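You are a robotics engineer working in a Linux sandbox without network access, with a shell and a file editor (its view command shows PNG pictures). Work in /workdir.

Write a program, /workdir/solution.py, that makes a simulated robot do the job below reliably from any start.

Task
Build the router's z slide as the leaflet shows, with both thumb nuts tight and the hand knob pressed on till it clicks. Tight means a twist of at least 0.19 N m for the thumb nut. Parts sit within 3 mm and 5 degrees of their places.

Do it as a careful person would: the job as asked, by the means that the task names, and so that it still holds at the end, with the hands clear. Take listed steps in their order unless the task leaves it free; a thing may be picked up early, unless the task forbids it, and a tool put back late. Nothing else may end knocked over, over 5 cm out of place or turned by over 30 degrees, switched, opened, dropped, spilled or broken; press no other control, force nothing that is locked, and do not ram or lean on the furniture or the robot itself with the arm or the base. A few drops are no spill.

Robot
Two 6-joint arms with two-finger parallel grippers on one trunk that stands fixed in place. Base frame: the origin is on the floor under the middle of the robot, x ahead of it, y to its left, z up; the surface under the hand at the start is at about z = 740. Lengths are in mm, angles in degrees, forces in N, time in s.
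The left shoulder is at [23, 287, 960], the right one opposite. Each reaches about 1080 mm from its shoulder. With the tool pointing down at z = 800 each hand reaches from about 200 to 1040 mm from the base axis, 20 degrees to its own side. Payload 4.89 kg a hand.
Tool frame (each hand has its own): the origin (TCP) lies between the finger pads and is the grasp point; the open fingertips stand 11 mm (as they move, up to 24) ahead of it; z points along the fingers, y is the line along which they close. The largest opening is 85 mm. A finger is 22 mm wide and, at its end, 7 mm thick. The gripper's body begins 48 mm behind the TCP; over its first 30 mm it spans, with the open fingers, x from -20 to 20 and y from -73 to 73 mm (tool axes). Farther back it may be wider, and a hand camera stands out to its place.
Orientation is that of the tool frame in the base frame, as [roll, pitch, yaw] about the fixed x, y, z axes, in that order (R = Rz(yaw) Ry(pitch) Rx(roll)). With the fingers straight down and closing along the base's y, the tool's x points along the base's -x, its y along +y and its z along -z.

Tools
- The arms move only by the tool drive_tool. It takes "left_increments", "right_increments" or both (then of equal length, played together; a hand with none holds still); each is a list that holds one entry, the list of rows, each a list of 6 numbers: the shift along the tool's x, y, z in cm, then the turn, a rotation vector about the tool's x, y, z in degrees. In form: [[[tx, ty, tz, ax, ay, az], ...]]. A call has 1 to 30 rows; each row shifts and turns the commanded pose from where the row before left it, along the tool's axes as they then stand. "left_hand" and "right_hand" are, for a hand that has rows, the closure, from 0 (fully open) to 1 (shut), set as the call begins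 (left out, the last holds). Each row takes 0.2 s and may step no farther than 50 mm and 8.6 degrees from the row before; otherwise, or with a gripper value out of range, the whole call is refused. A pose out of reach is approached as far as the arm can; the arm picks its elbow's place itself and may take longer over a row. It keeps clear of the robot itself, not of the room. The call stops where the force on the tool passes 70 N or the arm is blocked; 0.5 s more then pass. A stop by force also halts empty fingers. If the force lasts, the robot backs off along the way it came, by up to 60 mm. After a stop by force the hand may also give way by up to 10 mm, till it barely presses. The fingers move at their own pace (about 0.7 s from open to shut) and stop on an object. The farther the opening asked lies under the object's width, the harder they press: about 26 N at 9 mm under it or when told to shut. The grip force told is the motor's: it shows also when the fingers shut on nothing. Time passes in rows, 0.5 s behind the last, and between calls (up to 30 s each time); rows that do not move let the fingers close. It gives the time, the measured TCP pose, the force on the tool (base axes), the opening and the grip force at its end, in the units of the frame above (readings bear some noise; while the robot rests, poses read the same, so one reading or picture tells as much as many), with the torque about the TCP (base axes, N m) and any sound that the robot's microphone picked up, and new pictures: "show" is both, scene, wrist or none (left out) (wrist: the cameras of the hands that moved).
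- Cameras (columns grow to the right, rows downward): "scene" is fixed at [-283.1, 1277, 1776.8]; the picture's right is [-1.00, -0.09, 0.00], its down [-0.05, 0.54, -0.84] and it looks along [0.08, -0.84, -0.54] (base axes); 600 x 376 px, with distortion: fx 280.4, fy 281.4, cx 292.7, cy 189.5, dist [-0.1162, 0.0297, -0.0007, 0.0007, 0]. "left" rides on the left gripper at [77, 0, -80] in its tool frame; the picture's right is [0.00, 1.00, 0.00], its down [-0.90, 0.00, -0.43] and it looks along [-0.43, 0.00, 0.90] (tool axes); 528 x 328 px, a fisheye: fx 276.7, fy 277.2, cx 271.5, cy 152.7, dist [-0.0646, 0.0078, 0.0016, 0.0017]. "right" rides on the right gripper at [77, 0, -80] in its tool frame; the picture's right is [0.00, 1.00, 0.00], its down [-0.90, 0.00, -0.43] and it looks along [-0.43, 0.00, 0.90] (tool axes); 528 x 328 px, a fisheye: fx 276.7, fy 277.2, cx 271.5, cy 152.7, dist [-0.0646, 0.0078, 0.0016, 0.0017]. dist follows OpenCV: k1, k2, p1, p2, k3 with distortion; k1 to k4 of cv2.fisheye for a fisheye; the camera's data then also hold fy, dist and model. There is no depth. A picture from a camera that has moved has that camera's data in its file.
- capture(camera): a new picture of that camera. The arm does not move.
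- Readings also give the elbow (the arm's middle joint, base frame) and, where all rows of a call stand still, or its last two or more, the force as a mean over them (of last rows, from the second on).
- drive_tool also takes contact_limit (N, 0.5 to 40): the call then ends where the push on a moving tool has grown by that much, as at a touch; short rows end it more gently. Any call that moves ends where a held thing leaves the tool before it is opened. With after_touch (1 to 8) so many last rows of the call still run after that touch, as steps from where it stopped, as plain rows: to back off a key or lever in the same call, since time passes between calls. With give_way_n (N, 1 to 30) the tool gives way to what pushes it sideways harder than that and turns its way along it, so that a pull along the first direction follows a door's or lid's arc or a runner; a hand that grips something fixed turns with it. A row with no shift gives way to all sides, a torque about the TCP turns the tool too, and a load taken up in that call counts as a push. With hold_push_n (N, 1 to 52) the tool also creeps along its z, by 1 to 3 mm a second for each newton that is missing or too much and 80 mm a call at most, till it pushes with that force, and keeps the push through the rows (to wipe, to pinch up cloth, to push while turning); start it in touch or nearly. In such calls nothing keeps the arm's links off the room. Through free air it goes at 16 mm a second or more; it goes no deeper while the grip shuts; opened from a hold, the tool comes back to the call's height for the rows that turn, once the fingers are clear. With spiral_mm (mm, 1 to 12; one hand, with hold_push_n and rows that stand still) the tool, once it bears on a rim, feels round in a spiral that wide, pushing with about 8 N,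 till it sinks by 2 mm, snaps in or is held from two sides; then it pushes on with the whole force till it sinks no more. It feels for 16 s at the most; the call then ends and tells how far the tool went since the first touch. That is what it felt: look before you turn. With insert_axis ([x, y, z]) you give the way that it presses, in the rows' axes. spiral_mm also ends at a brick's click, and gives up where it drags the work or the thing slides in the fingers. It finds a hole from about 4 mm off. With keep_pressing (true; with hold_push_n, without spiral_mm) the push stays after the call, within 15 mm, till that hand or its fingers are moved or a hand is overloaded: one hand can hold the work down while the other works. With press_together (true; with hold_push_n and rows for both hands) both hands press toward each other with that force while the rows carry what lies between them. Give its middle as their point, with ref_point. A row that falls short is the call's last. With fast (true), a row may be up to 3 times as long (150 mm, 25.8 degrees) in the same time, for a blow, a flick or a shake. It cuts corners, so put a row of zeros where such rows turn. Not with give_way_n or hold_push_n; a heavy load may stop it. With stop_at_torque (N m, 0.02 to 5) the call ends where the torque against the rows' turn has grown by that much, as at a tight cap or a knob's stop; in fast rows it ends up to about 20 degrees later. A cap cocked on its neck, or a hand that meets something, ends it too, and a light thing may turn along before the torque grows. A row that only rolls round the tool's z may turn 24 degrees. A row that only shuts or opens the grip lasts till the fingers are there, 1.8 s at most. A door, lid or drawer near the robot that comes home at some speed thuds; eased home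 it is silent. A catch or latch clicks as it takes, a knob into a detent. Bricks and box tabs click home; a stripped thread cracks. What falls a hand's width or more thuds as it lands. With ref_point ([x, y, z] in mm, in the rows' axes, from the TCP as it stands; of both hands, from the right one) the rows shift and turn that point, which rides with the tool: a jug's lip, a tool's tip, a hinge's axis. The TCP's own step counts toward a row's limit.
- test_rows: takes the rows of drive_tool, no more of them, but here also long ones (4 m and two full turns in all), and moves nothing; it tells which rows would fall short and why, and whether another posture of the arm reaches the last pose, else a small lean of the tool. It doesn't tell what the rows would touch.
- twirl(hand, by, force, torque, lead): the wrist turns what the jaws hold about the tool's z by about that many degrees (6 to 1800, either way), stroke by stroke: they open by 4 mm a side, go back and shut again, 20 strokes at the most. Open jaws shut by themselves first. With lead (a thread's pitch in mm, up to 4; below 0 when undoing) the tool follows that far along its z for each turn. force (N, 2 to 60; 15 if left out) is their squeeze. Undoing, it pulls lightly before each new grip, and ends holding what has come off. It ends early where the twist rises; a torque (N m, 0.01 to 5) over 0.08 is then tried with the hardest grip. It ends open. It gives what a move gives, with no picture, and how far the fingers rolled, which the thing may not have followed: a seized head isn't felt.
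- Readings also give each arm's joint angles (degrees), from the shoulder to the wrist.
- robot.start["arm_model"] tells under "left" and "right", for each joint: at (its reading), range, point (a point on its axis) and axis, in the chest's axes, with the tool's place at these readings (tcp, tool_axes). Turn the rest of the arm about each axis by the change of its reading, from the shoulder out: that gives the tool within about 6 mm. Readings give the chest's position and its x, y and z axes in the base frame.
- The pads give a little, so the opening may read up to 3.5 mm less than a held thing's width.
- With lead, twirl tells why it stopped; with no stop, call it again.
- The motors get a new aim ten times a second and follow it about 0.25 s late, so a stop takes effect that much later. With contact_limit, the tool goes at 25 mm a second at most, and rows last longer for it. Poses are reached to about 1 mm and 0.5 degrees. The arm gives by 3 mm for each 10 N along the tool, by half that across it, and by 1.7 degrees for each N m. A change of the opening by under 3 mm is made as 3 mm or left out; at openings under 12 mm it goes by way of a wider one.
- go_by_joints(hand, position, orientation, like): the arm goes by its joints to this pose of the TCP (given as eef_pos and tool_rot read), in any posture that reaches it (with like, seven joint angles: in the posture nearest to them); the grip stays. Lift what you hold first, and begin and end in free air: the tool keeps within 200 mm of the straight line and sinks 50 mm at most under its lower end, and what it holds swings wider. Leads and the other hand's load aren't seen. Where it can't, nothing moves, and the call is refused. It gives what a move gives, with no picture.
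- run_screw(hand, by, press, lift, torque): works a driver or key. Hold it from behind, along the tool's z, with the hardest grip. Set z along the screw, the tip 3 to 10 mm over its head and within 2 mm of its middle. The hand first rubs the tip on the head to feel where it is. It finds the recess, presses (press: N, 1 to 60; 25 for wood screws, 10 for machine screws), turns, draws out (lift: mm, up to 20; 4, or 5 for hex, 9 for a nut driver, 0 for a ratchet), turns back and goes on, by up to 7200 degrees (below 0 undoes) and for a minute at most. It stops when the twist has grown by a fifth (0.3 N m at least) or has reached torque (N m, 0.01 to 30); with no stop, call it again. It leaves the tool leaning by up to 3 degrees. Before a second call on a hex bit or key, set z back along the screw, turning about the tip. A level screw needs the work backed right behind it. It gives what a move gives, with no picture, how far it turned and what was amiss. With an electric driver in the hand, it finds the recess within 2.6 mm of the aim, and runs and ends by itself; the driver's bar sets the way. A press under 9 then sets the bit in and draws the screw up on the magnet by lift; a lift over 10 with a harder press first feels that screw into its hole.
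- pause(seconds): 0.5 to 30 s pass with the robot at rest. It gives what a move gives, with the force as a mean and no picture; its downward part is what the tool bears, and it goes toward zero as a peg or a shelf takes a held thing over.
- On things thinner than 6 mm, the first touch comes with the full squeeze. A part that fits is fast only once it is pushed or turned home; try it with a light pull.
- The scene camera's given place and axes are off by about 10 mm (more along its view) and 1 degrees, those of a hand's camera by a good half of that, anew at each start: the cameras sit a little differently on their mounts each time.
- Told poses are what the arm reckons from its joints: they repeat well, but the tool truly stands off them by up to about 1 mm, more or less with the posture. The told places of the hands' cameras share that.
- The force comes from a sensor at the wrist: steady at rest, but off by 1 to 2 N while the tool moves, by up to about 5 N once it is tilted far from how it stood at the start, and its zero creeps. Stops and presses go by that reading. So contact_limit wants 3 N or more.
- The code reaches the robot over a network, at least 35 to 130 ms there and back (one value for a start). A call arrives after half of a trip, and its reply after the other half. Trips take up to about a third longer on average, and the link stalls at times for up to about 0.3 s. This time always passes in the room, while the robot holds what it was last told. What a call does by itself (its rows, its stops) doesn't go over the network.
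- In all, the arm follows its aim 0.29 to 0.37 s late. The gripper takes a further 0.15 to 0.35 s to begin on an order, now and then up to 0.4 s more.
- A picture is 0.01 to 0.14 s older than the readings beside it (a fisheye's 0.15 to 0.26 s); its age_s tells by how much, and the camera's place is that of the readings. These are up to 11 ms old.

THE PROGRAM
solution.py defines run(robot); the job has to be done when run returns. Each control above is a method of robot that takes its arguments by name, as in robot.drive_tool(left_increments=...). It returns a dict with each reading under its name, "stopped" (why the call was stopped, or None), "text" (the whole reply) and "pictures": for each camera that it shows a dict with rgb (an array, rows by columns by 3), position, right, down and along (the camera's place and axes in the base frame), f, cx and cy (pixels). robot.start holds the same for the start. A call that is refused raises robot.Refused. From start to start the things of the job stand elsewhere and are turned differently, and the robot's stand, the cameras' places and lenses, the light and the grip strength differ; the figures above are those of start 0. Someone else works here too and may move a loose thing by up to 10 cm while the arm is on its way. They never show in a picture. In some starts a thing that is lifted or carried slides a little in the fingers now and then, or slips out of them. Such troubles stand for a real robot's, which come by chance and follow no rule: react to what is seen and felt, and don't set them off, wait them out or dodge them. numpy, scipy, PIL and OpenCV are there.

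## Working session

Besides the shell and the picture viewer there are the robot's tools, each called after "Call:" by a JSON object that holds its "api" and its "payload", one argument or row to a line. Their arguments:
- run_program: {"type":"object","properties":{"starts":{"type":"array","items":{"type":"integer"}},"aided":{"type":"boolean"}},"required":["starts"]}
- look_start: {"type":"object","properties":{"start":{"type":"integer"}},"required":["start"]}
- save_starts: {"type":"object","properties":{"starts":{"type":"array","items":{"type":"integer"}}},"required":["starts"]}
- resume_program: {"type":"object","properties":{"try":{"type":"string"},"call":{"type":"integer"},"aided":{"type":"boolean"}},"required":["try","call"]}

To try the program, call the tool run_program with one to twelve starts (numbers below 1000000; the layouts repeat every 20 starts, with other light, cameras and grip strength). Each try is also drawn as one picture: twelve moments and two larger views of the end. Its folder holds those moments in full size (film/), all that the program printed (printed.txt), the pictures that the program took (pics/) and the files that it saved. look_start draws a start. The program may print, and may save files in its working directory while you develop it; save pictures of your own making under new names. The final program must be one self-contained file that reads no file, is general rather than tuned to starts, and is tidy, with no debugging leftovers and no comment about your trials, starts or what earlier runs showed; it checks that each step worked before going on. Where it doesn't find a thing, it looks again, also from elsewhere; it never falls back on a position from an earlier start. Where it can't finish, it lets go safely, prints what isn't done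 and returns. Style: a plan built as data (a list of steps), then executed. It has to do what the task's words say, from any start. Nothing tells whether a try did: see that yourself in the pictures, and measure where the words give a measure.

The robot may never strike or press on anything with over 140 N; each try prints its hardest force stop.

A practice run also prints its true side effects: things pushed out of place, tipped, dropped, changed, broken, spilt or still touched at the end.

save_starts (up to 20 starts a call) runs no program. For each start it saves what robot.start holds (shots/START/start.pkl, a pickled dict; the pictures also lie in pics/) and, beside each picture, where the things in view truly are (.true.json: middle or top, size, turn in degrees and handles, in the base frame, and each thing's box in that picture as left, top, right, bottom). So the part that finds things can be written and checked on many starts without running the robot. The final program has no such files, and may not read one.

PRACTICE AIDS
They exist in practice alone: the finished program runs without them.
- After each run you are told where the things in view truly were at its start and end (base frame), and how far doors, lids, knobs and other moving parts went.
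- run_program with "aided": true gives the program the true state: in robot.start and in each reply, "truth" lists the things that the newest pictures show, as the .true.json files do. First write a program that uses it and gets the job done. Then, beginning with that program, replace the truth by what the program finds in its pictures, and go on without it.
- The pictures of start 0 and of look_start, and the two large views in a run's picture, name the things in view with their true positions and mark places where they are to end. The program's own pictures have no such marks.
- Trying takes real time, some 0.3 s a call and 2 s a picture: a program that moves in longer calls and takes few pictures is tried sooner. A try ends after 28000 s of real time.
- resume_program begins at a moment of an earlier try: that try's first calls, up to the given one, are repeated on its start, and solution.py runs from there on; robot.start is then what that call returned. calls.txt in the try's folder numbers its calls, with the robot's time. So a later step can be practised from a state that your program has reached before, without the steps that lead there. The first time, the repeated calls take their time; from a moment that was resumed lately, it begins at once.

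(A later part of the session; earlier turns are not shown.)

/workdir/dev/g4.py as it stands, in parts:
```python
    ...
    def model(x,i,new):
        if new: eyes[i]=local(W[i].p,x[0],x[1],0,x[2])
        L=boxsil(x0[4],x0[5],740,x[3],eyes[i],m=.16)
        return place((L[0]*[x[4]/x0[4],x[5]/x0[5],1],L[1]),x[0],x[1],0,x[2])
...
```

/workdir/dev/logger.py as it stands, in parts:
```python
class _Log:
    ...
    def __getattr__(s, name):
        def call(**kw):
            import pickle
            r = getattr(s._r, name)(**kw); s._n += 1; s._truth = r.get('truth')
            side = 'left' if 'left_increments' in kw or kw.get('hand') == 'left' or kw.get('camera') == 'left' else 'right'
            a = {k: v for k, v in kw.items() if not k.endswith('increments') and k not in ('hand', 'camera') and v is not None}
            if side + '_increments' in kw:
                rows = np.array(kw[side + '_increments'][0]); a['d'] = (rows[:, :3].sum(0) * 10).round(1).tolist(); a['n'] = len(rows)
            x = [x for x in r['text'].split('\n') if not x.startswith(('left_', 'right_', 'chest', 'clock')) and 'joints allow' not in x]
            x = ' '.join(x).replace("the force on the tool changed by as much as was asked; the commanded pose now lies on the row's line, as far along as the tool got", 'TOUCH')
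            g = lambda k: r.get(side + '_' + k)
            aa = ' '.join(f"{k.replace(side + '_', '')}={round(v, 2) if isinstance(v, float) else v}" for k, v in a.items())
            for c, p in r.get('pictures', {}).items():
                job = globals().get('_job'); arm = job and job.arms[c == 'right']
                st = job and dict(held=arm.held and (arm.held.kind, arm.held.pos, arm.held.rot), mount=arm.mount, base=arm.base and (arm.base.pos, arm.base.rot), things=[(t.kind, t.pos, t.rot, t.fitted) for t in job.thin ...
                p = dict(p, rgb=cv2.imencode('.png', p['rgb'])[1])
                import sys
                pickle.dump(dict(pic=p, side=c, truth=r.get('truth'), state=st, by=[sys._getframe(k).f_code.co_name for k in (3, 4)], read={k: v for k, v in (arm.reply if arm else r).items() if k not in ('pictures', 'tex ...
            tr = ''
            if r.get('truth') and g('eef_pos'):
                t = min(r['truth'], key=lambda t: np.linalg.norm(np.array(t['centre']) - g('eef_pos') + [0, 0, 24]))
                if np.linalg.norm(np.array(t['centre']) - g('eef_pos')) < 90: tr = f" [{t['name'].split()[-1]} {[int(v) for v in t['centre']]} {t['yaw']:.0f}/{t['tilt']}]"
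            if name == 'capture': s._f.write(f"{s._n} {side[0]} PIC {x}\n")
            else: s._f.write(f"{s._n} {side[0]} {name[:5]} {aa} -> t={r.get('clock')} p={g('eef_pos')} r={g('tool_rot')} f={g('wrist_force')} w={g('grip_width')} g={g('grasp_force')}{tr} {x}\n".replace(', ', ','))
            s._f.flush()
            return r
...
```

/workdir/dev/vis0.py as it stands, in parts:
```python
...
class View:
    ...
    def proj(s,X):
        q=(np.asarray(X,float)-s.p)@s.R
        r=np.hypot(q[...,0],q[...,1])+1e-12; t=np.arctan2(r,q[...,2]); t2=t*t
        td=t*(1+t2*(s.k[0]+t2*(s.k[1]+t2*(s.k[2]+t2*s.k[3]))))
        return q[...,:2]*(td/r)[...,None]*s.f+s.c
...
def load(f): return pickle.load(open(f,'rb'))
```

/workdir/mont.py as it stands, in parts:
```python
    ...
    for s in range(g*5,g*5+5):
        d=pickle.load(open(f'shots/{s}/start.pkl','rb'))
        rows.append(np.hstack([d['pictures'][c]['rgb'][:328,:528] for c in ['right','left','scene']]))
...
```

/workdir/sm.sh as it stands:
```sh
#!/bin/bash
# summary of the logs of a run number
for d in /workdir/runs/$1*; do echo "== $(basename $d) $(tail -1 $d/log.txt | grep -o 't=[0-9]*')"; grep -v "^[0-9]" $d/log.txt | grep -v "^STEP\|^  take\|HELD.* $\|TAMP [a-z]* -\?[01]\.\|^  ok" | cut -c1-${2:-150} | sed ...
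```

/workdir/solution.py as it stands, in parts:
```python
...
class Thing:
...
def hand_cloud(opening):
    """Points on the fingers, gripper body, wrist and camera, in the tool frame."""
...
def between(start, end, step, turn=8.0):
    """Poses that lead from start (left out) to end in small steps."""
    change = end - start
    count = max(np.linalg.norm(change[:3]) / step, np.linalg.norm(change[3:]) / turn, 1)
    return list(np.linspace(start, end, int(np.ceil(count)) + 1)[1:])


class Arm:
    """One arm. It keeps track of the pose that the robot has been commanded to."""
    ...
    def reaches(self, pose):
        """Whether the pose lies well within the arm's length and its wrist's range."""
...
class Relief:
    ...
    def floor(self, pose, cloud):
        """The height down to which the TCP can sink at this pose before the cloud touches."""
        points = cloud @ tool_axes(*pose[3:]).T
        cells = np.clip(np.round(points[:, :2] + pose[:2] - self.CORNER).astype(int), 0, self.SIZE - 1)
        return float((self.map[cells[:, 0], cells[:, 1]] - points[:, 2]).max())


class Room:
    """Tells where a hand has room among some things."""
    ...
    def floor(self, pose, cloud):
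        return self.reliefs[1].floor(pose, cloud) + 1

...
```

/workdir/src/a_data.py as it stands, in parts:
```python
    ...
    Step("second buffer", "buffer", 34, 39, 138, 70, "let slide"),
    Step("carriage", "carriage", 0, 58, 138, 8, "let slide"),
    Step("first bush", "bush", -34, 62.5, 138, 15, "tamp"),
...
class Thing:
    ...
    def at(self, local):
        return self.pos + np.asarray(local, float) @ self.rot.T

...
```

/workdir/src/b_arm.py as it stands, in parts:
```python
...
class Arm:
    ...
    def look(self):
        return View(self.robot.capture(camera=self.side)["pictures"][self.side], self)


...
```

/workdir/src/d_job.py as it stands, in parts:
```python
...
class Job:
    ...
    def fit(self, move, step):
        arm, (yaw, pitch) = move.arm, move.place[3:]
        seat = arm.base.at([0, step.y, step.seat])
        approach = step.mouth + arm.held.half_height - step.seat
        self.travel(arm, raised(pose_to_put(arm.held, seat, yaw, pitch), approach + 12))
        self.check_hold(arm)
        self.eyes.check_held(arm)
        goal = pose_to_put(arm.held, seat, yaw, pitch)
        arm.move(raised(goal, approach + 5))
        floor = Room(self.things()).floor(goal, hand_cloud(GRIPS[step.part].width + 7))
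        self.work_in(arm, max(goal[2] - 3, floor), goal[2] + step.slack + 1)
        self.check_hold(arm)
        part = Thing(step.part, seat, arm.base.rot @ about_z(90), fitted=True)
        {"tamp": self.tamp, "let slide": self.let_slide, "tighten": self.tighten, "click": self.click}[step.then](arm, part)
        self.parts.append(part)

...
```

```bash
cd /workdir && grep -B3 "do not hold the bearing" runs/014_start8/log.txt | head -12| cut -c1-200; for s in 0 3 4 7 9; do echo $s; grep -B7 "do not hold the bearing" runs/014_start$s/log.txt | grep "take\|hand=1.0" | cut -c1-200; done;  grep -B7 -m1 "no way" runs/014_start9/log.txt | cut -c1-220; grep -B4 -m1 "no way" runs/014_start0/log.txt | cut -c1-220; grep -B9 "TIGHT ran 2.4" runs/014_start4/log.txt | cut -c1-330
```

```text
31 r drive d=[0.0,-0.1,12.1] n=2 -> t=58.1 p=[790.1,-160.1,809.4] r=[-179.9,-0.1,180.0] f=[-0.2,0.3,0.6] w=34.0 g=0.1 [bearing [790,-160,760] -90/0] 
32 r drive contact_limit=7 d=[0.0,0.0,26.1] n=8 -> t=60.4 p=[790.5,-159.9,783.8] r=[-179.9,-0.1,180.0] f=[-0.3,0.3,0.6] w=34.0 g=0.1 [bearing [790,-160,760] -90/0] 
33 r drive hand=1.0 d=[0.0,0.0,0.0] n=1 -> t=62.0 p=[790.2,-159.5,785.2] r=[-179.9,-0.2,180.0] f=[-1.1,-0.2,3.9] w=0.0 g=27.9 [bearing [790,-159,759] -87/0] 
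lower bearing: the jaws do not hold the bearing (opening 0.0)
--
54 r drive d=[0.2,0.1,12.0] n=2 -> t=104.3 p=[790.2,-159.7,810.1] r=[180.0,0.0,180.0] f=[0.0,0.8,1.0] w=34.0 g=0.1 [bearing [790,-159,760] -87/0] 
55 r drive contact_limit=7 d=[0.0,0.1,26.3] n=8 -> t=106.7 p=[790.7,-159.5,784.4] r=[180.0,0.1,180.0] f=[-0.9,0.4,0.5] w=34.0 g=0.0 [bearing [790,-159,760] -87/0] 
56 r drive hand=1.0 d=[0.0,0.0,0.0] n=1 -> t=108.2 p=[790.7,-159.3,785.0] r=[180.0,0.0,180.0] f=[-0.5,-0.5,3.0] w=0.0 g=28.4 [bearing [790,-159,759] -85/0] 
lower bearing: the jaws do not hold the bearing (opening 0.0)
--
77 r drive d=[0.1,-0.0,12.0] n=2 -> t=150.7 p=[790.3,-159.1,809.7] r=[-180.0,0.0,179.9] f=[-0.7,0.5,1.1] w=34.0 g=0.0 [bearing [790,-159,760] -85/0] 
78 r drive contact_limit=7 d=[0.1,0.0,26.2] n=8 -> t=153.1 p=[790.4,-158.9,784.3] r=[-180.0,0.0,179.9] f=[0.3,0.2,1.9] w=34.0 g=0.1 [bearing [790,-159,760] -85/0] 
0
28 r PIC taken
  take bearing [ 827. -178.  752.] tilt 0 right pick [ 827.  -178.   775.5   45.     0. ] gap 34 place [795.   0. 796.  45.   0.] final True cost 3.9
30 r PIC taken
33 r drive hand=1.0 d=[0.0,0.0,0.0] n=1 -> t=64.7 p=[827.7,-177.2,778.3] r=[-180.0,-0.1,-135.1] f=[-0.9,-0.8,4.9] w=0.0 g=16.6 [bearing [824,-173,751] -88/0] 
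286 r PIC taken
  take bearing [ 783. -206.  755.] tilt 19 right pick [ 785.6 -204.2  780.4   34.7   -8. ] gap 34 place [599.9  98.6 768.6  15.   11. ] final False cost 6.8
288 r PIC taken
291 r drive hand=1.0 d=[0.0,0.0,0.0] n=1 -> t=637.4 p=[786.0,-203.9,781.7] r=[179.7,-7.9,-145.2] f=[-0.2,-1.3,0.0] w=0.0 g=19.4 [bearing [777,-199,752] -83/0] 
309 r PIC taken
  take bearing [ 777. -199.  752.] tilt 0 right pick [ 777.  -199.   775.5   52.5    0. ] gap 34 place [795.    0.  902.   52.5   0. ] final True cost 3.9
311 r PIC taken
314 r drive hand=1.0 d=[0.0,0.0,0.0] n=1 -> t=686.0 p=[777.7,-198.6,778.5] r=[180.0,-0.1,-127.6] f=[-0.8,-1.2,4.4] w=0.0 g=16.1 [bearing [779,-200,751] -83/0] 
332 r PIC taken
  take bearing [ 779. -200.  752.] tilt 0 right pick [ 779.  -200.   775.5   52.5    0. ] gap 34 place [795.    0.  902.   52.5   0. ] final True cost 3.9
334 r PIC taken
337 r drive hand=1.0 d=[0.0,0.0,0.0] n=1 -> t=735.6 p=[779.4,-200.3,778.4] r=[180.0,0.0,-127.7] f=[-0.9,-1.4,3.8] w=0.0 g=15.9 [bearing [783,-200,751] -82/0] 
3
28 r PIC taken
  take bearing [ 785. -126.  755.] tilt 24 right pick [ 784.8 -125.8  783.1  -46.8    0. ] gap 34 place [583.7 -37.  769.  -15.   24. ] final False cost 8.0
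30 r PIC taken
33 r drive hand=1.0 d=[0.0,0.0,0.0] n=1 -> t=66.6 p=[784.9,-125.5,783.4] r=[180.0,-0.2,133.3] f=[0.5,-0.2,-0.1] w=0.0 g=34.0 [bearing [786,-128,752] -94/0] 
4
28 r PIC taken
  take bearing [631. -27. 755.] tilt 24 right pick [630.8 -26.8 783.1 -57.1   0. ] gap 34 place [493.7 -97.  769.  -15.   24. ] final False cost 8.4
30 r PIC taken
33 r drive hand=1.0 d=[0.0,0.0,0.0] n=1 -> t=63.0 p=[631.0,-26.6,783.1] r=[180.0,0.0,122.9] f=[0.0,0.3,0.8] w=0.0 g=36.2 [bearing [631,-33,752] -106/0] 
7
236 r PIC taken
  take bearing [ 688. -111.  755.] tilt 19 right pick [ 691.1 -110.3  780.4   12.5   -8. ] gap 34 place [529.9  98.6 768.6  15.   11. ] final False cost 6.8
238 r PIC taken
241 r drive hand=1.0 d=[0.0,0.0,0.0] n=1 -> t=529.7 p=[691.1,-109.7,780.5] r=[179.7,-8.1,-167.4] f=[1.1,-0.6,0.3] w=0.0 g=32.4 [bearing [685,-100,752] -91/0] 
9
247 r PIC taken
  take bearing [732. -76. 756.] tilt 26 right pick [731.8 -75.8 784.4 -53.1   0. ] gap 34 place [572.7 203.3 768.9 -15.   26. ] final False cost 8.6
249 r PIC taken
252 r drive hand=1.0 d=[0.0,0.0,0.0] n=1 -> t=570.1 p=[732.4,-75.6,785.2] r=[-179.9,0.2,126.7] f=[0.3,0.4,0.3] w=0.0 g=24.8 [bearing [730,-82,752] -104/0] 
301 r drive d=[-0.0,0.1,7.0] n=2 -> t=671.9 p=[745.8,37.7,924.7] r=[-179.9,0.2,-97.5] f=[0.0,0.0,0.4] w=25.2 g=31.4 [nut [746,38,904] -50/1] 
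302 r drive contact_limit=6.0 d=[-0.0,0.2,14.4] n=11 -> t=674.6 p=[744.6,38.0,914.6] r=[179.8,-0.1,-97.4] f=[-0.1,0.1,1.0] w=25.2 g=31.1 [nut [745,38,893] -50/0] stopped in row 11 (right hand): TOUCH
303 r twirl by=1800 lead=1.0 torque=0.3 -> t=742.1 p=[744.8,38.1,911.6] r=[-179.3,-0.4,52.8] f=[0.3,0.0,0.0] w=38.4 g=0.1 [nut [745,38,890] -82/0] fingers rolled: 1110.0 strokes: 7
304 r twirl by=1800 lead=1.0 torque=0.3 -> t=806.9 p=[744.8,38.4,909.6] r=[-180.0,-0.8,53.0] f=[0.1,0.4,-0.1] w=38.4 g=0.0 [nut [745,38,888] 98/0] fingers rolled: 900.0 strokes: 6
305 r twirl by=1800 lead=1.0 torque=0.3 -> t=834.0 p=[744.4,38.3,909.0] r=[179.7,-0.4,109.0] f=[0.4,0.9,0.0] w=38.4 g=0.0 [nut [745,38,887] -86/0] fingers rolled: 184.0 strokes: 3 stopped: the twist at the wrist rose to 
  TIGHT ran 5.6
STEP second thumb nut
second thumb nut: no way was found for the hand
429 r drive hand=0.0 d=[-71.7,-14.0,99.4] n=8 -> t=1234.1 p=[865.9,-14.9,843.6] r=[-179.7,-0.5,179.7] f=[-0.2,-0.9,-0.6] w=85.2 g=0.0 
430 r drive d=[-0.1,0.2,2.2] n=2 -> t=1235.3 p=[865.8,-13.9,841.8] r=[-179.7,-0.5,179.7] f=[-0.2,-1.1,-0.6] w=85.2 g=0.1 
431 r PIC taken
  take knob [870. -14. 750.] tilt 0 right pick [870.  -14.  769.9 165.    0. ] gap 50 place [795.    0.  922.9 165.    0. ] final True cost 5.9
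hand knob: no way was found for the hand
344 r drive d=[-105.4,108.9,-152.0] n=21 -> t=895.0 p=[641.8,212.2,935.5] r=[180.0,0.1,179.7] f=[-0.1,-0.9,0.4] w=25.9 g=44.6 [nut [643,212,913] 155/1] 
345 r drive d=[-0.5,-0.0,2.1] n=2 -> t=896.1 p=[642.7,212.0,933.6] r=[180.0,0.1,179.7] f=[0.6,0.2,1.0] w=25.9 g=45.1 [nut [644,212,911] 155/1] 
346 r PIC taken
  HELD nut [-0.7  0.   1.2] 1 
347 r drive d=[-0.3,0.0,7.1] n=2 -> t=897.2 p=[642.9,212.1,926.6] r=[180.0,0.1,-179.8] f=[0.1,0.2,1.2] w=25.9 g=44.6 [nut [644,212,905] 155/1] 
348 r drive contact_limit=6.0 d=[-0.3,-0.0,14.6] n=11 -> t=900.1 p=[644.2,212.2,915.7] r=[-179.9,0.3,-179.8] f=[2.0,-0.2,6.8] w=25.9 g=44.9 [nut [645,212,893] 155/0] 
349 r twirl by=1800 lead=1.0 torque=0.3 -> t=965.4 p=[645.1,212.8,914.5] r=[179.5,-0.2,70.2] f=[0.3,-0.5,1.0] w=38.3 g=0.0 [nut [645,212,891] -133/0] fingers rolled: 1010.0 strokes: 7
350 r twirl by=1800 lead=1.0 torque=0.3 -> t=1029.2 p=[644.9,212.2,912.8] r=[-179.3,0.3,70.0] f=[0.2,-0.6,0.7] w=38.3 g=0.0 [nut [645,212,888] 47/0] fingers rolled: 900.0 strokes: 6
351 r twirl by=1800 lead=1.0 torque=0.3 -> t=1065.0 p=[644.8,212.1,913.3] r=[179.7,-0.5,-158.3] f=[0.5,-0.4,0.8] w=38.1 g=0.0 [nut [645,212,887] 127/0] fingers rolled: 279.0 strokes: 4 stopped: the twist at the wrist rose to the torque asked for
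  TIGHT ran 2.4
```

```bash
cd /workdir && grep -c . runs/014_start9/log.txt; grep "^29[5-9] " runs/014_start9/log.txt | cut -c1-200; python3 - <<'EOF'
import solution as S, pickle, numpy as np
d=pickle.load(open('runs/014_start9/p300.pkl','rb'))
things=[S.Thing(*t) for t in d['state']['things']]
class R: start=d['read']
a=S.Arm(R,'right'); print(a.pose)
a.pose=np.array([744.4,38.3,909,-71,0.]); room=S.Room(things); cl=S.hand_cloud(38)
print(room.wide.floor(a.pose,cl), a.reaches(a.pose))
for p in S.between(a.pose,np.array([420,-470,1000,0,0.]),50): print(p.round(), round(room.wide.floor(p,cl)), a.reaches(p))
EOF
```

```text
374
295 r drive contact_limit=7 d=[0.0,0.0,32.5] n=10 -> t=661.1 p=[808.2,-14.1,768.7] r=[-179.9,0.2,-97.5] f=[0.2,0.3,0.6] w=38.4 g=0.0 [nut [808,-14,748] -49/0] 
296 r drive hand=1.0 d=[0.0,0.0,0.0] n=1 -> t=662.4 p=[808.2,-14.1,768.8] r=[-179.9,0.2,-97.5] f=[0.2,0.3,0.6] w=25.2 g=31.1 [nut [809,-14,748] -49/1] 
297 r drive d=[0.0,0.0,-107.1] n=9 -> t=665.2 p=[808.3,-14.1,876.1] r=[-179.9,0.2,-97.5] f=[0.2,0.1,-0.4] w=25.2 g=30.9 [nut [809,-14,855] -49/1] 
298 r drive d=[-43.3,69.2,-58.1] n=17 -> t=669.5 p=[745.8,37.5,933.7] r=[-179.9,0.2,-97.5] f=[0.4,0.2,-0.4] w=25.2 g=31.0 [nut [746,38,913] -49/1] 
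299 r drive d=[-0.1,0.2,1.9] n=2 -> t=670.6 p=[745.6,37.6,932.0] r=[-179.9,0.2,-97.5] f=[0.3,0.1,-0.1] w=25.2 g=30.9 [nut [746,38,911] -50/1] 
[7.45600000e+02 3.76000000e+01 9.32000000e+02 8.24996509e+01
 2.00000609e-01]
902.8927544499285 True
[719.  -1. 916. -66.   0.] 903 True
[694. -40. 923. -60.   0.] 832 True
[670. -79. 930. -55.   0.] 771 True
[ 645. -118.  937.  -49.    0.] 763 True
[ 620. -157.  944.  -44.    0.] 763 True
[ 595. -196.  951.  -38.    0.] 763 True
[ 570. -235.  958.  -33.    0.] 763 True
[ 545. -274.  965.  -27.    0.] 763 True
[ 520. -314.  972.  -22.    0.] 763 True
[ 495. -353.  979.  -16.    0.] 763 True
[ 470. -392.  986.  -11.    0.] 763 True
[ 445. -431.  993.   -5.    0.] 763 True
[ 420. -470. 1000.    0.    0.] 763 True
```

```bash
cd /workdir
cat > dev/ds.py <<'EOF'
import pickle,glob,cv2,numpy as np,re
def load(f):
    d=pickle.load(open(f,'rb')); p=d['pic']
    if p['rgb'].ndim<3: p['rgb']=cv2.imdecode(p['rgb'],1)
    d['file']=f; d['n']=int(re.findall(r'p(\d+)\.pkl',f)[0]); return d
def files(run): return sorted(glob.glob(f'/workdir/runs/{run}/p*.pkl'),key=lambda f:int(re.findall(r'p(\d+)\.pkl',f)[0]))
EOF
python3 - <<'EOF'
import sys; sys.path.insert(0,'dev')
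from ds import *
import json
def table(rgb):
    f=rgb.reshape(-1,3).astype(np.float32)+1
    m=(f[:,2]>1.2*f[:,0])&(f[:,2]>1.03*f[:,1])&(f[:,1]>40)
    return np.median(f[m],0), m.mean()
H=np.zeros((2,400,400)); C=np.zeros((2,400,400,3))
pics=[]
for s in range(20):
    d=pickle.load(open(f'shots/{s}/start.pkl','rb'))
    print(s,[(table(d['pictures'][c]['rgb'])[0].astype(int).tolist()) for c in('left','right')],end='; ')
for r in glob.glob('runs/01[34]*'):
    for f in files(r.split('/')[1])[12::3]:
        d=load(f); rgb=d['pic']['rgb']; t,_=table(rgb)
        g=cv2.GaussianBlur(rgb,(3,3),0).astype(np.float32)+6; L=np.log(g/(t+5))
        for th in d['truth']:
            if 'box' not in th or not any(k in th['name'] for k in('bearing','buffer','bush','carriage','bridge','nut','spacer','knob')): continue
            x0,y0,x1,y1=th['box']; q=L[max(y0-2,0):y1+2,max(x0-2,0):x1+2].reshape(-1,3); c=rgb[max(y0-2,0):y1+2,max(x0-2,0):x1+2].reshape(-1,3)
            a=q[:,0]-q[:,1]; b=q[:,2]-q[:,1]; l=q[:,1]
            for k,(u,v) in enumerate([((a+1)*130,(1-b)*130),((q[:,0]-q[:,2]+1.3)*100,(1.2-l)*110)]):
                u=np.clip(u,0,399).astype(int); v=np.clip(v,0,399).astype(int)
                np.add.at(H[k],(v,u),1); np.add.at(C[k],(v,u),c)
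o=[]
for k in (0,1):
    im=(C[k]/np.maximum(H[k],1)[...,None]); im[H[k]<3]=255
    h=cv2.applyColorMap(np.clip(np.log(H[k]+1)*32,0,255).astype(np.uint8),cv2.COLORMAP_INFERNO)
    im=np.hstack([cv2.resize(x,None,fx=2,fy=2,interpolation=0) for x in (im[...,::-1].astype(np.uint8),h)])
    for off in (0,800):
      for t in np.arange(-2.5,3,.5):
        x=int((t+1)*260 if k==0 else (t+1.3)*200); y=int((1-t)*260 if k==0 else (1.2-t)*220)
        if 0<=x<800: cv2.line(im,(x+off,0),(x+off,799),(128,128,128),1); cv2.putText(im,str(t),(x+off+2,14),0,.5,(0,160,0),1)
        cv2.line(im,(off,y),(off+799,y),(128,128,128),1); cv2.putText(im,str(t),(off+2,y-2),0,.5,(0,160,0),1)
    o.append(im)
cv2.imwrite('v/a.png',cv2.resize(np.vstack(o),None,fx=.8,fy=.8,interpolation=cv2.INTER_AREA))
EOF
```

```text
0 [[95, 111, 125], [123, 145, 165]]; 1 [[103, 121, 128], [103, 120, 128]]; 2 [[82, 101, 115], [80, 91, 100]]; 3 [[107, 128, 144], [96, 114, 125]]; 4 [[84, 99, 112], [62, 73, 81]]; 5 [[89, 109, 121], [101, 122, 135]]; 6 [[82, 97, 107], [84, 97, 106]]; 7 [[101, 122, 143], [78, 93, 107]]; 8 [[99, 124, 139], [83, 99, 109]]; 9 [[100, 123, 138], [86, 106, 120]]; 10 [[116, 135, 146], [93, 109, 117]]; 11 [[118, 140, 161], [106, 119, 131]]; 12 [[93, 110, 124], [90, 106, 121]]; 13 [[109, 126, 133], [97, 113, 120]]; 14 [[104, 119, 131], [90, 106, 116]]; 15 [[83, 95, 108], [77, 92, 105]]; 16 [[113, 134, 154], [103, 121, 138]]; 17 [[110, 127, 138], [83, 98, 108]]; 18 [[129, 149, 159], [104, 121, 128]]; 19 [[126, 146, 166], [96, 113, 131]]; 
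```

View /workdir/v/a.png

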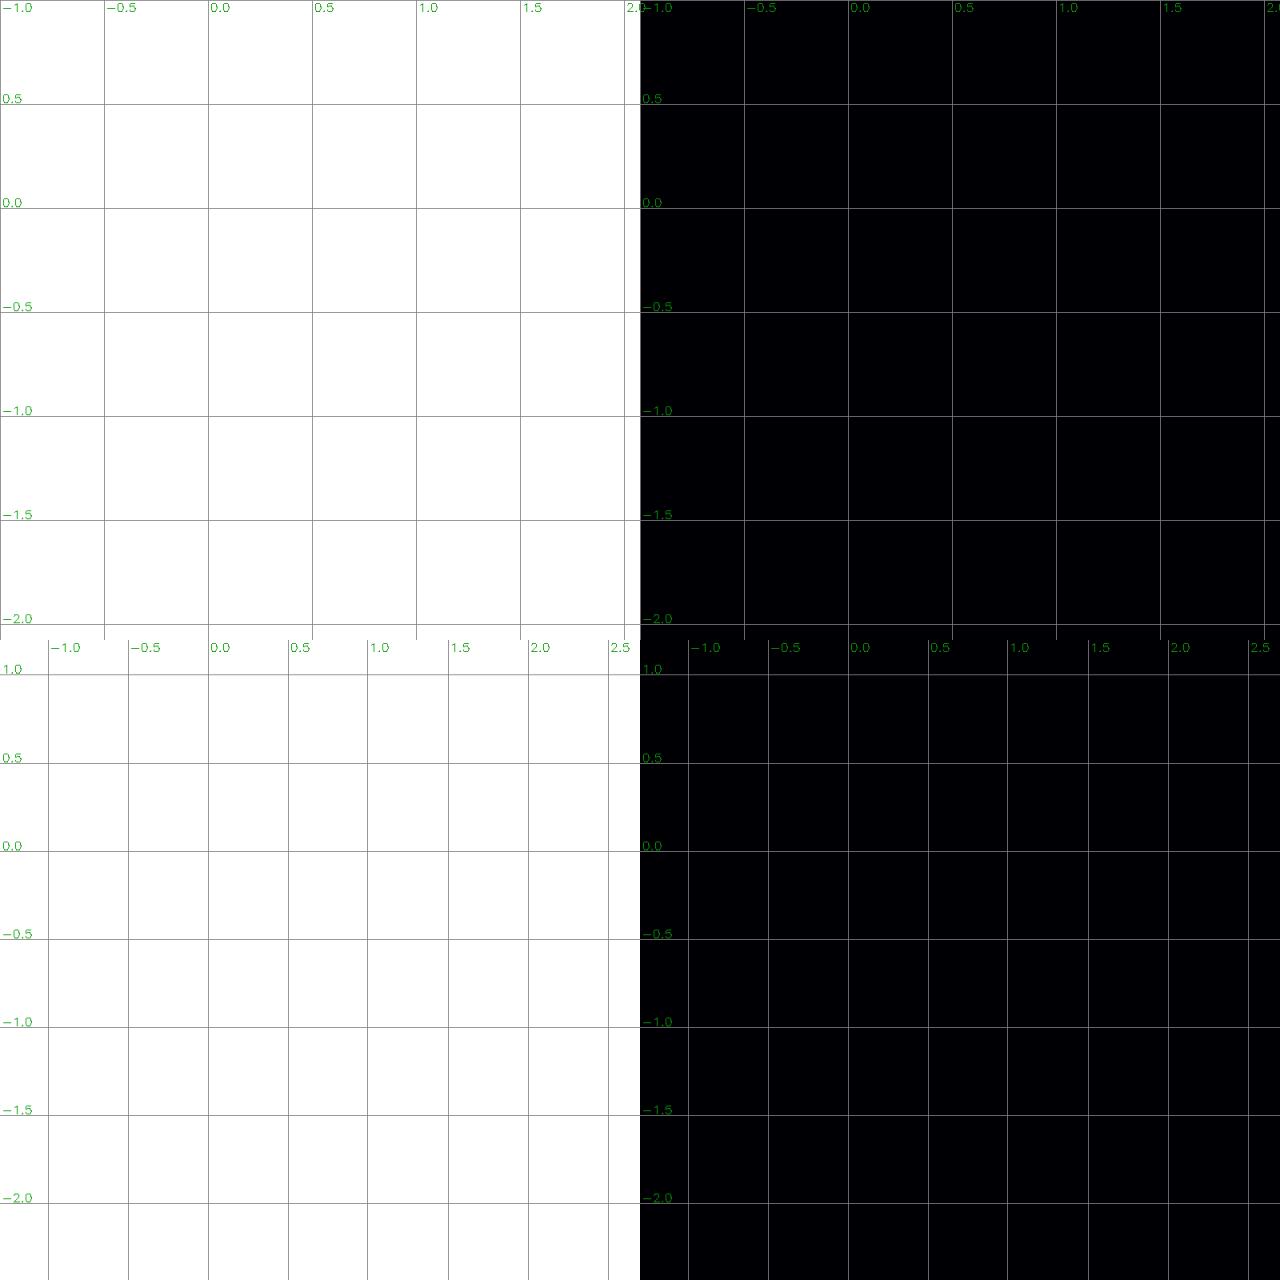

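```bash
cd /workdir && cat > dev/col.py <<'EOF'
import sys; sys.path.insert(0,'dev')
from vis0 import View
from ds import *
def table(rgb):
    f=rgb.reshape(-1,3).astype(np.float32)+1
    m=(f[:,2]>1.15*f[:,0])&(f[:,2]>1.0*f[:,1])&(f[:,1]>40)
    return np.median(f[m],0), m.mean()
H=np.zeros((2,400,400)); C=np.zeros((2,400,400,3))
for r in glob.glob('runs/01[34]*'):
    T=[]
    for f in files(r.split('/')[1])[12::2]:
        d=load(f); rgb=d['pic']['rgb']; t,_=table(rgb); v=View(d['pic']); T.append(t)
        g=cv2.GaussianBlur(rgb,(3,3),0).astype(np.float32)+6; L=np.log(g/(t+5))
        for th in d['truth']:
            if not any(k in th['name'] for k in('bearing','buffer','bush','carriage','bridge','nut','spacer','knob')): continue
            c=np.array(th['centre']); D=np.linalg.norm(c-v.p); u=v.proj(c); rr=(max(th['size'][:2])/2+5)*277/D
            if D>330 or not(40<u[0]<490 and 10<u[1]<260): continue
            x0,y0,x1,y1=np.r_[u-rr,u+rr].astype(int); q=L[max(y0-2,0):y1+2,max(x0-2,0):x1+2].reshape(-1,3); c=rgb[max(y0-2,0):y1+2,max(x0-2,0):x1+2].reshape(-1,3)
            a=q[:,0]-q[:,1]; b=q[:,2]-q[:,1]; l=q[:,1]
            for k,(u,w) in enumerate([((a+1)*130,(1-b)*130),((q[:,0]-q[:,2]+1.3)*100,(1.2-l)*110)]):
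                u=np.clip(u,0,399).astype(int); w=np.clip(w,0,399).astype(int)
                np.add.at(H[k],(w,u),1); np.add.at(C[k],(w,u),c)
    T=np.array(T); print(r,np.percentile(T[:,1],[0,50,100]),np.percentile(T[:,2]/T[:,0],[0,50,100]).round(2),np.percentile(T[:,2]/T[:,1],[0,50,100]).round(2))
o=[]
for k in (0,1):
    im=(C[k]/np.maximum(H[k],1)[...,None]); im[H[k]<5]=255
    h=cv2.applyColorMap(np.clip(np.log(H[k]+1)*26,0,255).astype(np.uint8),cv2.COLORMAP_INFERNO)
    im=np.hstack([cv2.resize(x,None,fx=2,fy=2,interpolation=0) for x in (im[...,::-1].astype(np.uint8),h)])
    for off in (0,800):
      for t in np.arange(-2.5,3,.5):
        x=int((t+1)*260 if k==0 else (t+1.3)*200); y=int((1-t)*260 if k==0 else (1.2-t)*220)
        if 0<=x<800: cv2.line(im,(x+off,0),(x+off,799),(128,128,128),1); cv2.putText(im,str(t),(x+off+2,14),0,.5,(0,160,0),1)
        cv2.line(im,(off,y),(off+799,y),(128,128,128),1); cv2.putText(im,str(t),(off+2,y-2),0,.5,(0,160,0),1)
    o.append(im)
cv2.imwrite('v/a.png',cv2.resize(np.vstack(o),None,fx=.75,fy=.75,interpolation=cv2.INTER_AREA))
EOF
python3 dev/col.py
```

```text
runs/014_start6 [ 83.  93. 104.] [1.22 1.28 1.32] [1.08 1.1  1.12]
runs/014_start3 [100. 117. 130.] [1.28 1.32 1.38] [1.09 1.13 1.14]
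runs/014_start5 [ 89.  98. 121.] [1.31 1.34 1.38] [1.1  1.11 1.12]
runs/014_start8 [ 83.   93.5 113. ] [1.32 1.36 1.4 ] [1.1  1.11 1.12]
runs/014_start9 [ 92. 106. 132.] [1.34 1.38 1.42] [1.11 1.13 1.15]
runs/014_start4 [ 68.  86. 106.] [1.29 1.33 1.35] [1.1  1.12 1.14]
runs/014_start0 [ 80. 120. 149.] [1.32 1.35 1.46] [1.13 1.14 1.17]
runs/014_start7 [ 74.  96. 116.] [1.35 1.38 1.44] [1.15 1.16 1.18]
runs/013_start2 [ 70.  95. 110.] [1.21 1.24 1.42] [1.07 1.09 1.15]
```

View /workdir/v/a.png

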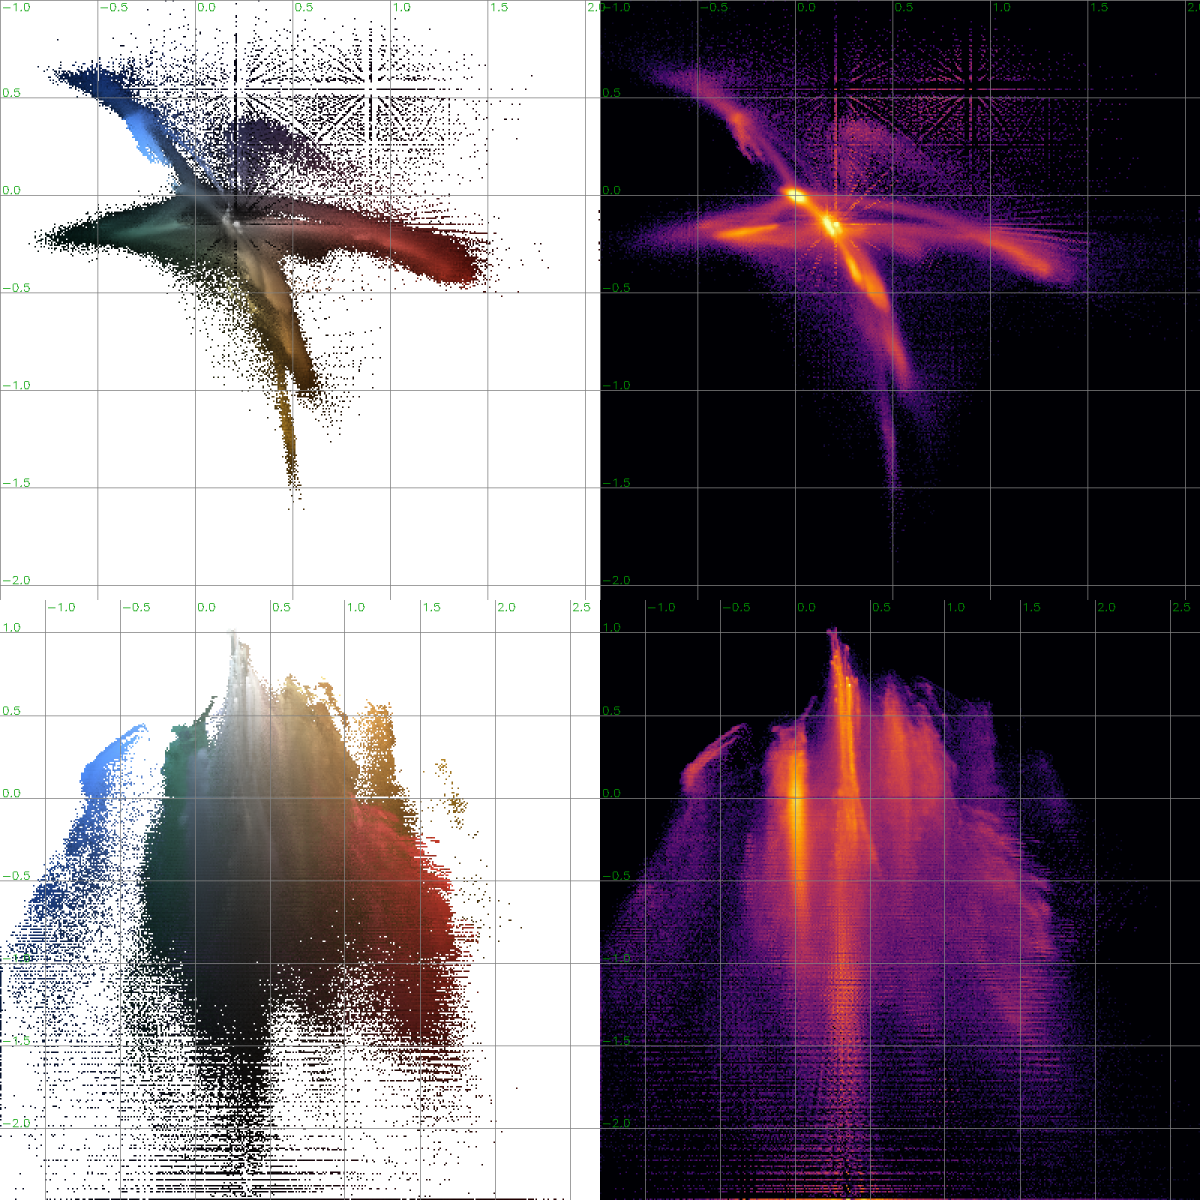

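```bash
cd /workdir && python3 - <<'EOF'
import sys; sys.path.insert(0,'dev')
from ds import *
ims=[]
for r in ('014_start0','014_start4'):
    seen=set()
    for f in files(r):
        d=load(f)
        if d['by'][0]=='check_held':
            k=d['state']['held'][0]
            if k in seen and k!='buffer': continue
            seen.add(k)
            im=d['pic']['rgb'][::-1,::-1,::-1][20:270,140:390].copy(); cv2.putText(im,f"{k} {d['n']}",(3,15),0,.5,(0,255,255),1); ims.append(im)
while len(ims)%6: ims.append(ims[0]*0)
cv2.imwrite('v/a.png',np.vstack([np.hstack(ims[i:i+6]) for i in range(0,len(ims),6)]))
EOF
```

```text
Traceback (most recent call last):
  File "<stdin>", line 14, in <module>
ValueError: need at least one array to concatenate
```

View /workdir/v/a.png

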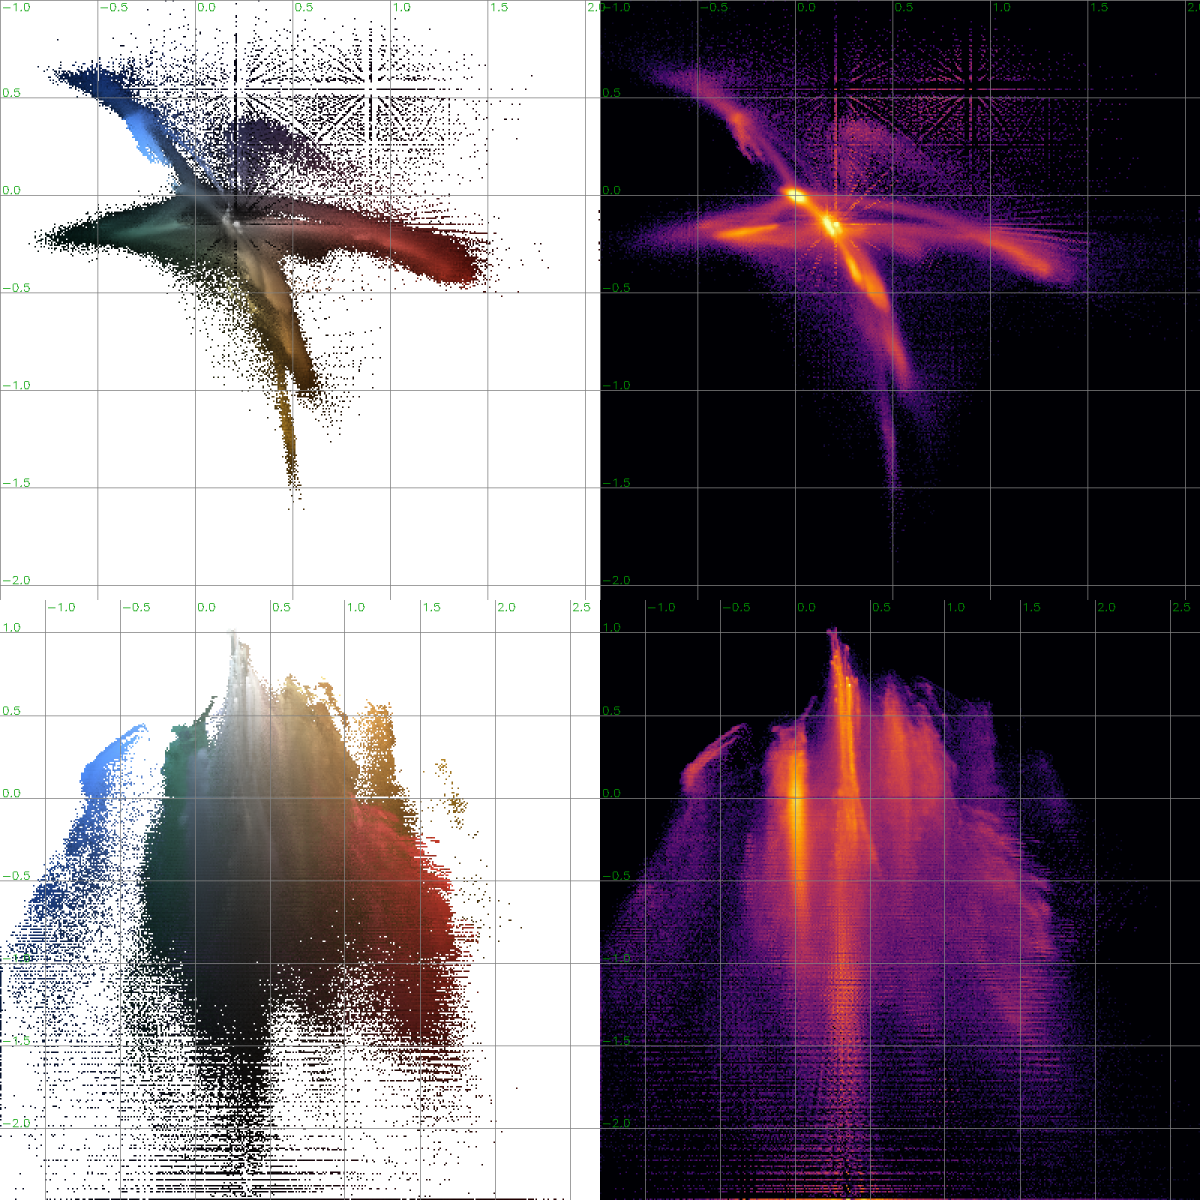

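```bash
cd /workdir && sed -i 's/for k in (3, 4)\]/for k in (2, 3)]/' dev/logger.py && python3 - <<'EOF'
import sys; sys.path.insert(0,'dev')
from ds import *
ims=[]
for r in ('014_start0','014_start4'):
    seen=set()
    for f in files(r):
        d=load(f)
        if d['state']['held']:
            k=d['state']['held'][0]
            if k in seen and k!='buffer': continue
            seen.add(k)
            im=d['pic']['rgb'][::-1,::-1,::-1][20:270,140:390].copy(); cv2.putText(im,f"{k} {d['n']}",(3,15),0,.5,(0,255,255),1); ims.append(im)
while len(ims)%6: ims.append(ims[0]*0)
cv2.imwrite('v/b.png',np.vstack([np.hstack(ims[i:i+6]) for i in range(0,len(ims),6)]))
EOF
```

```text
(no output)
```

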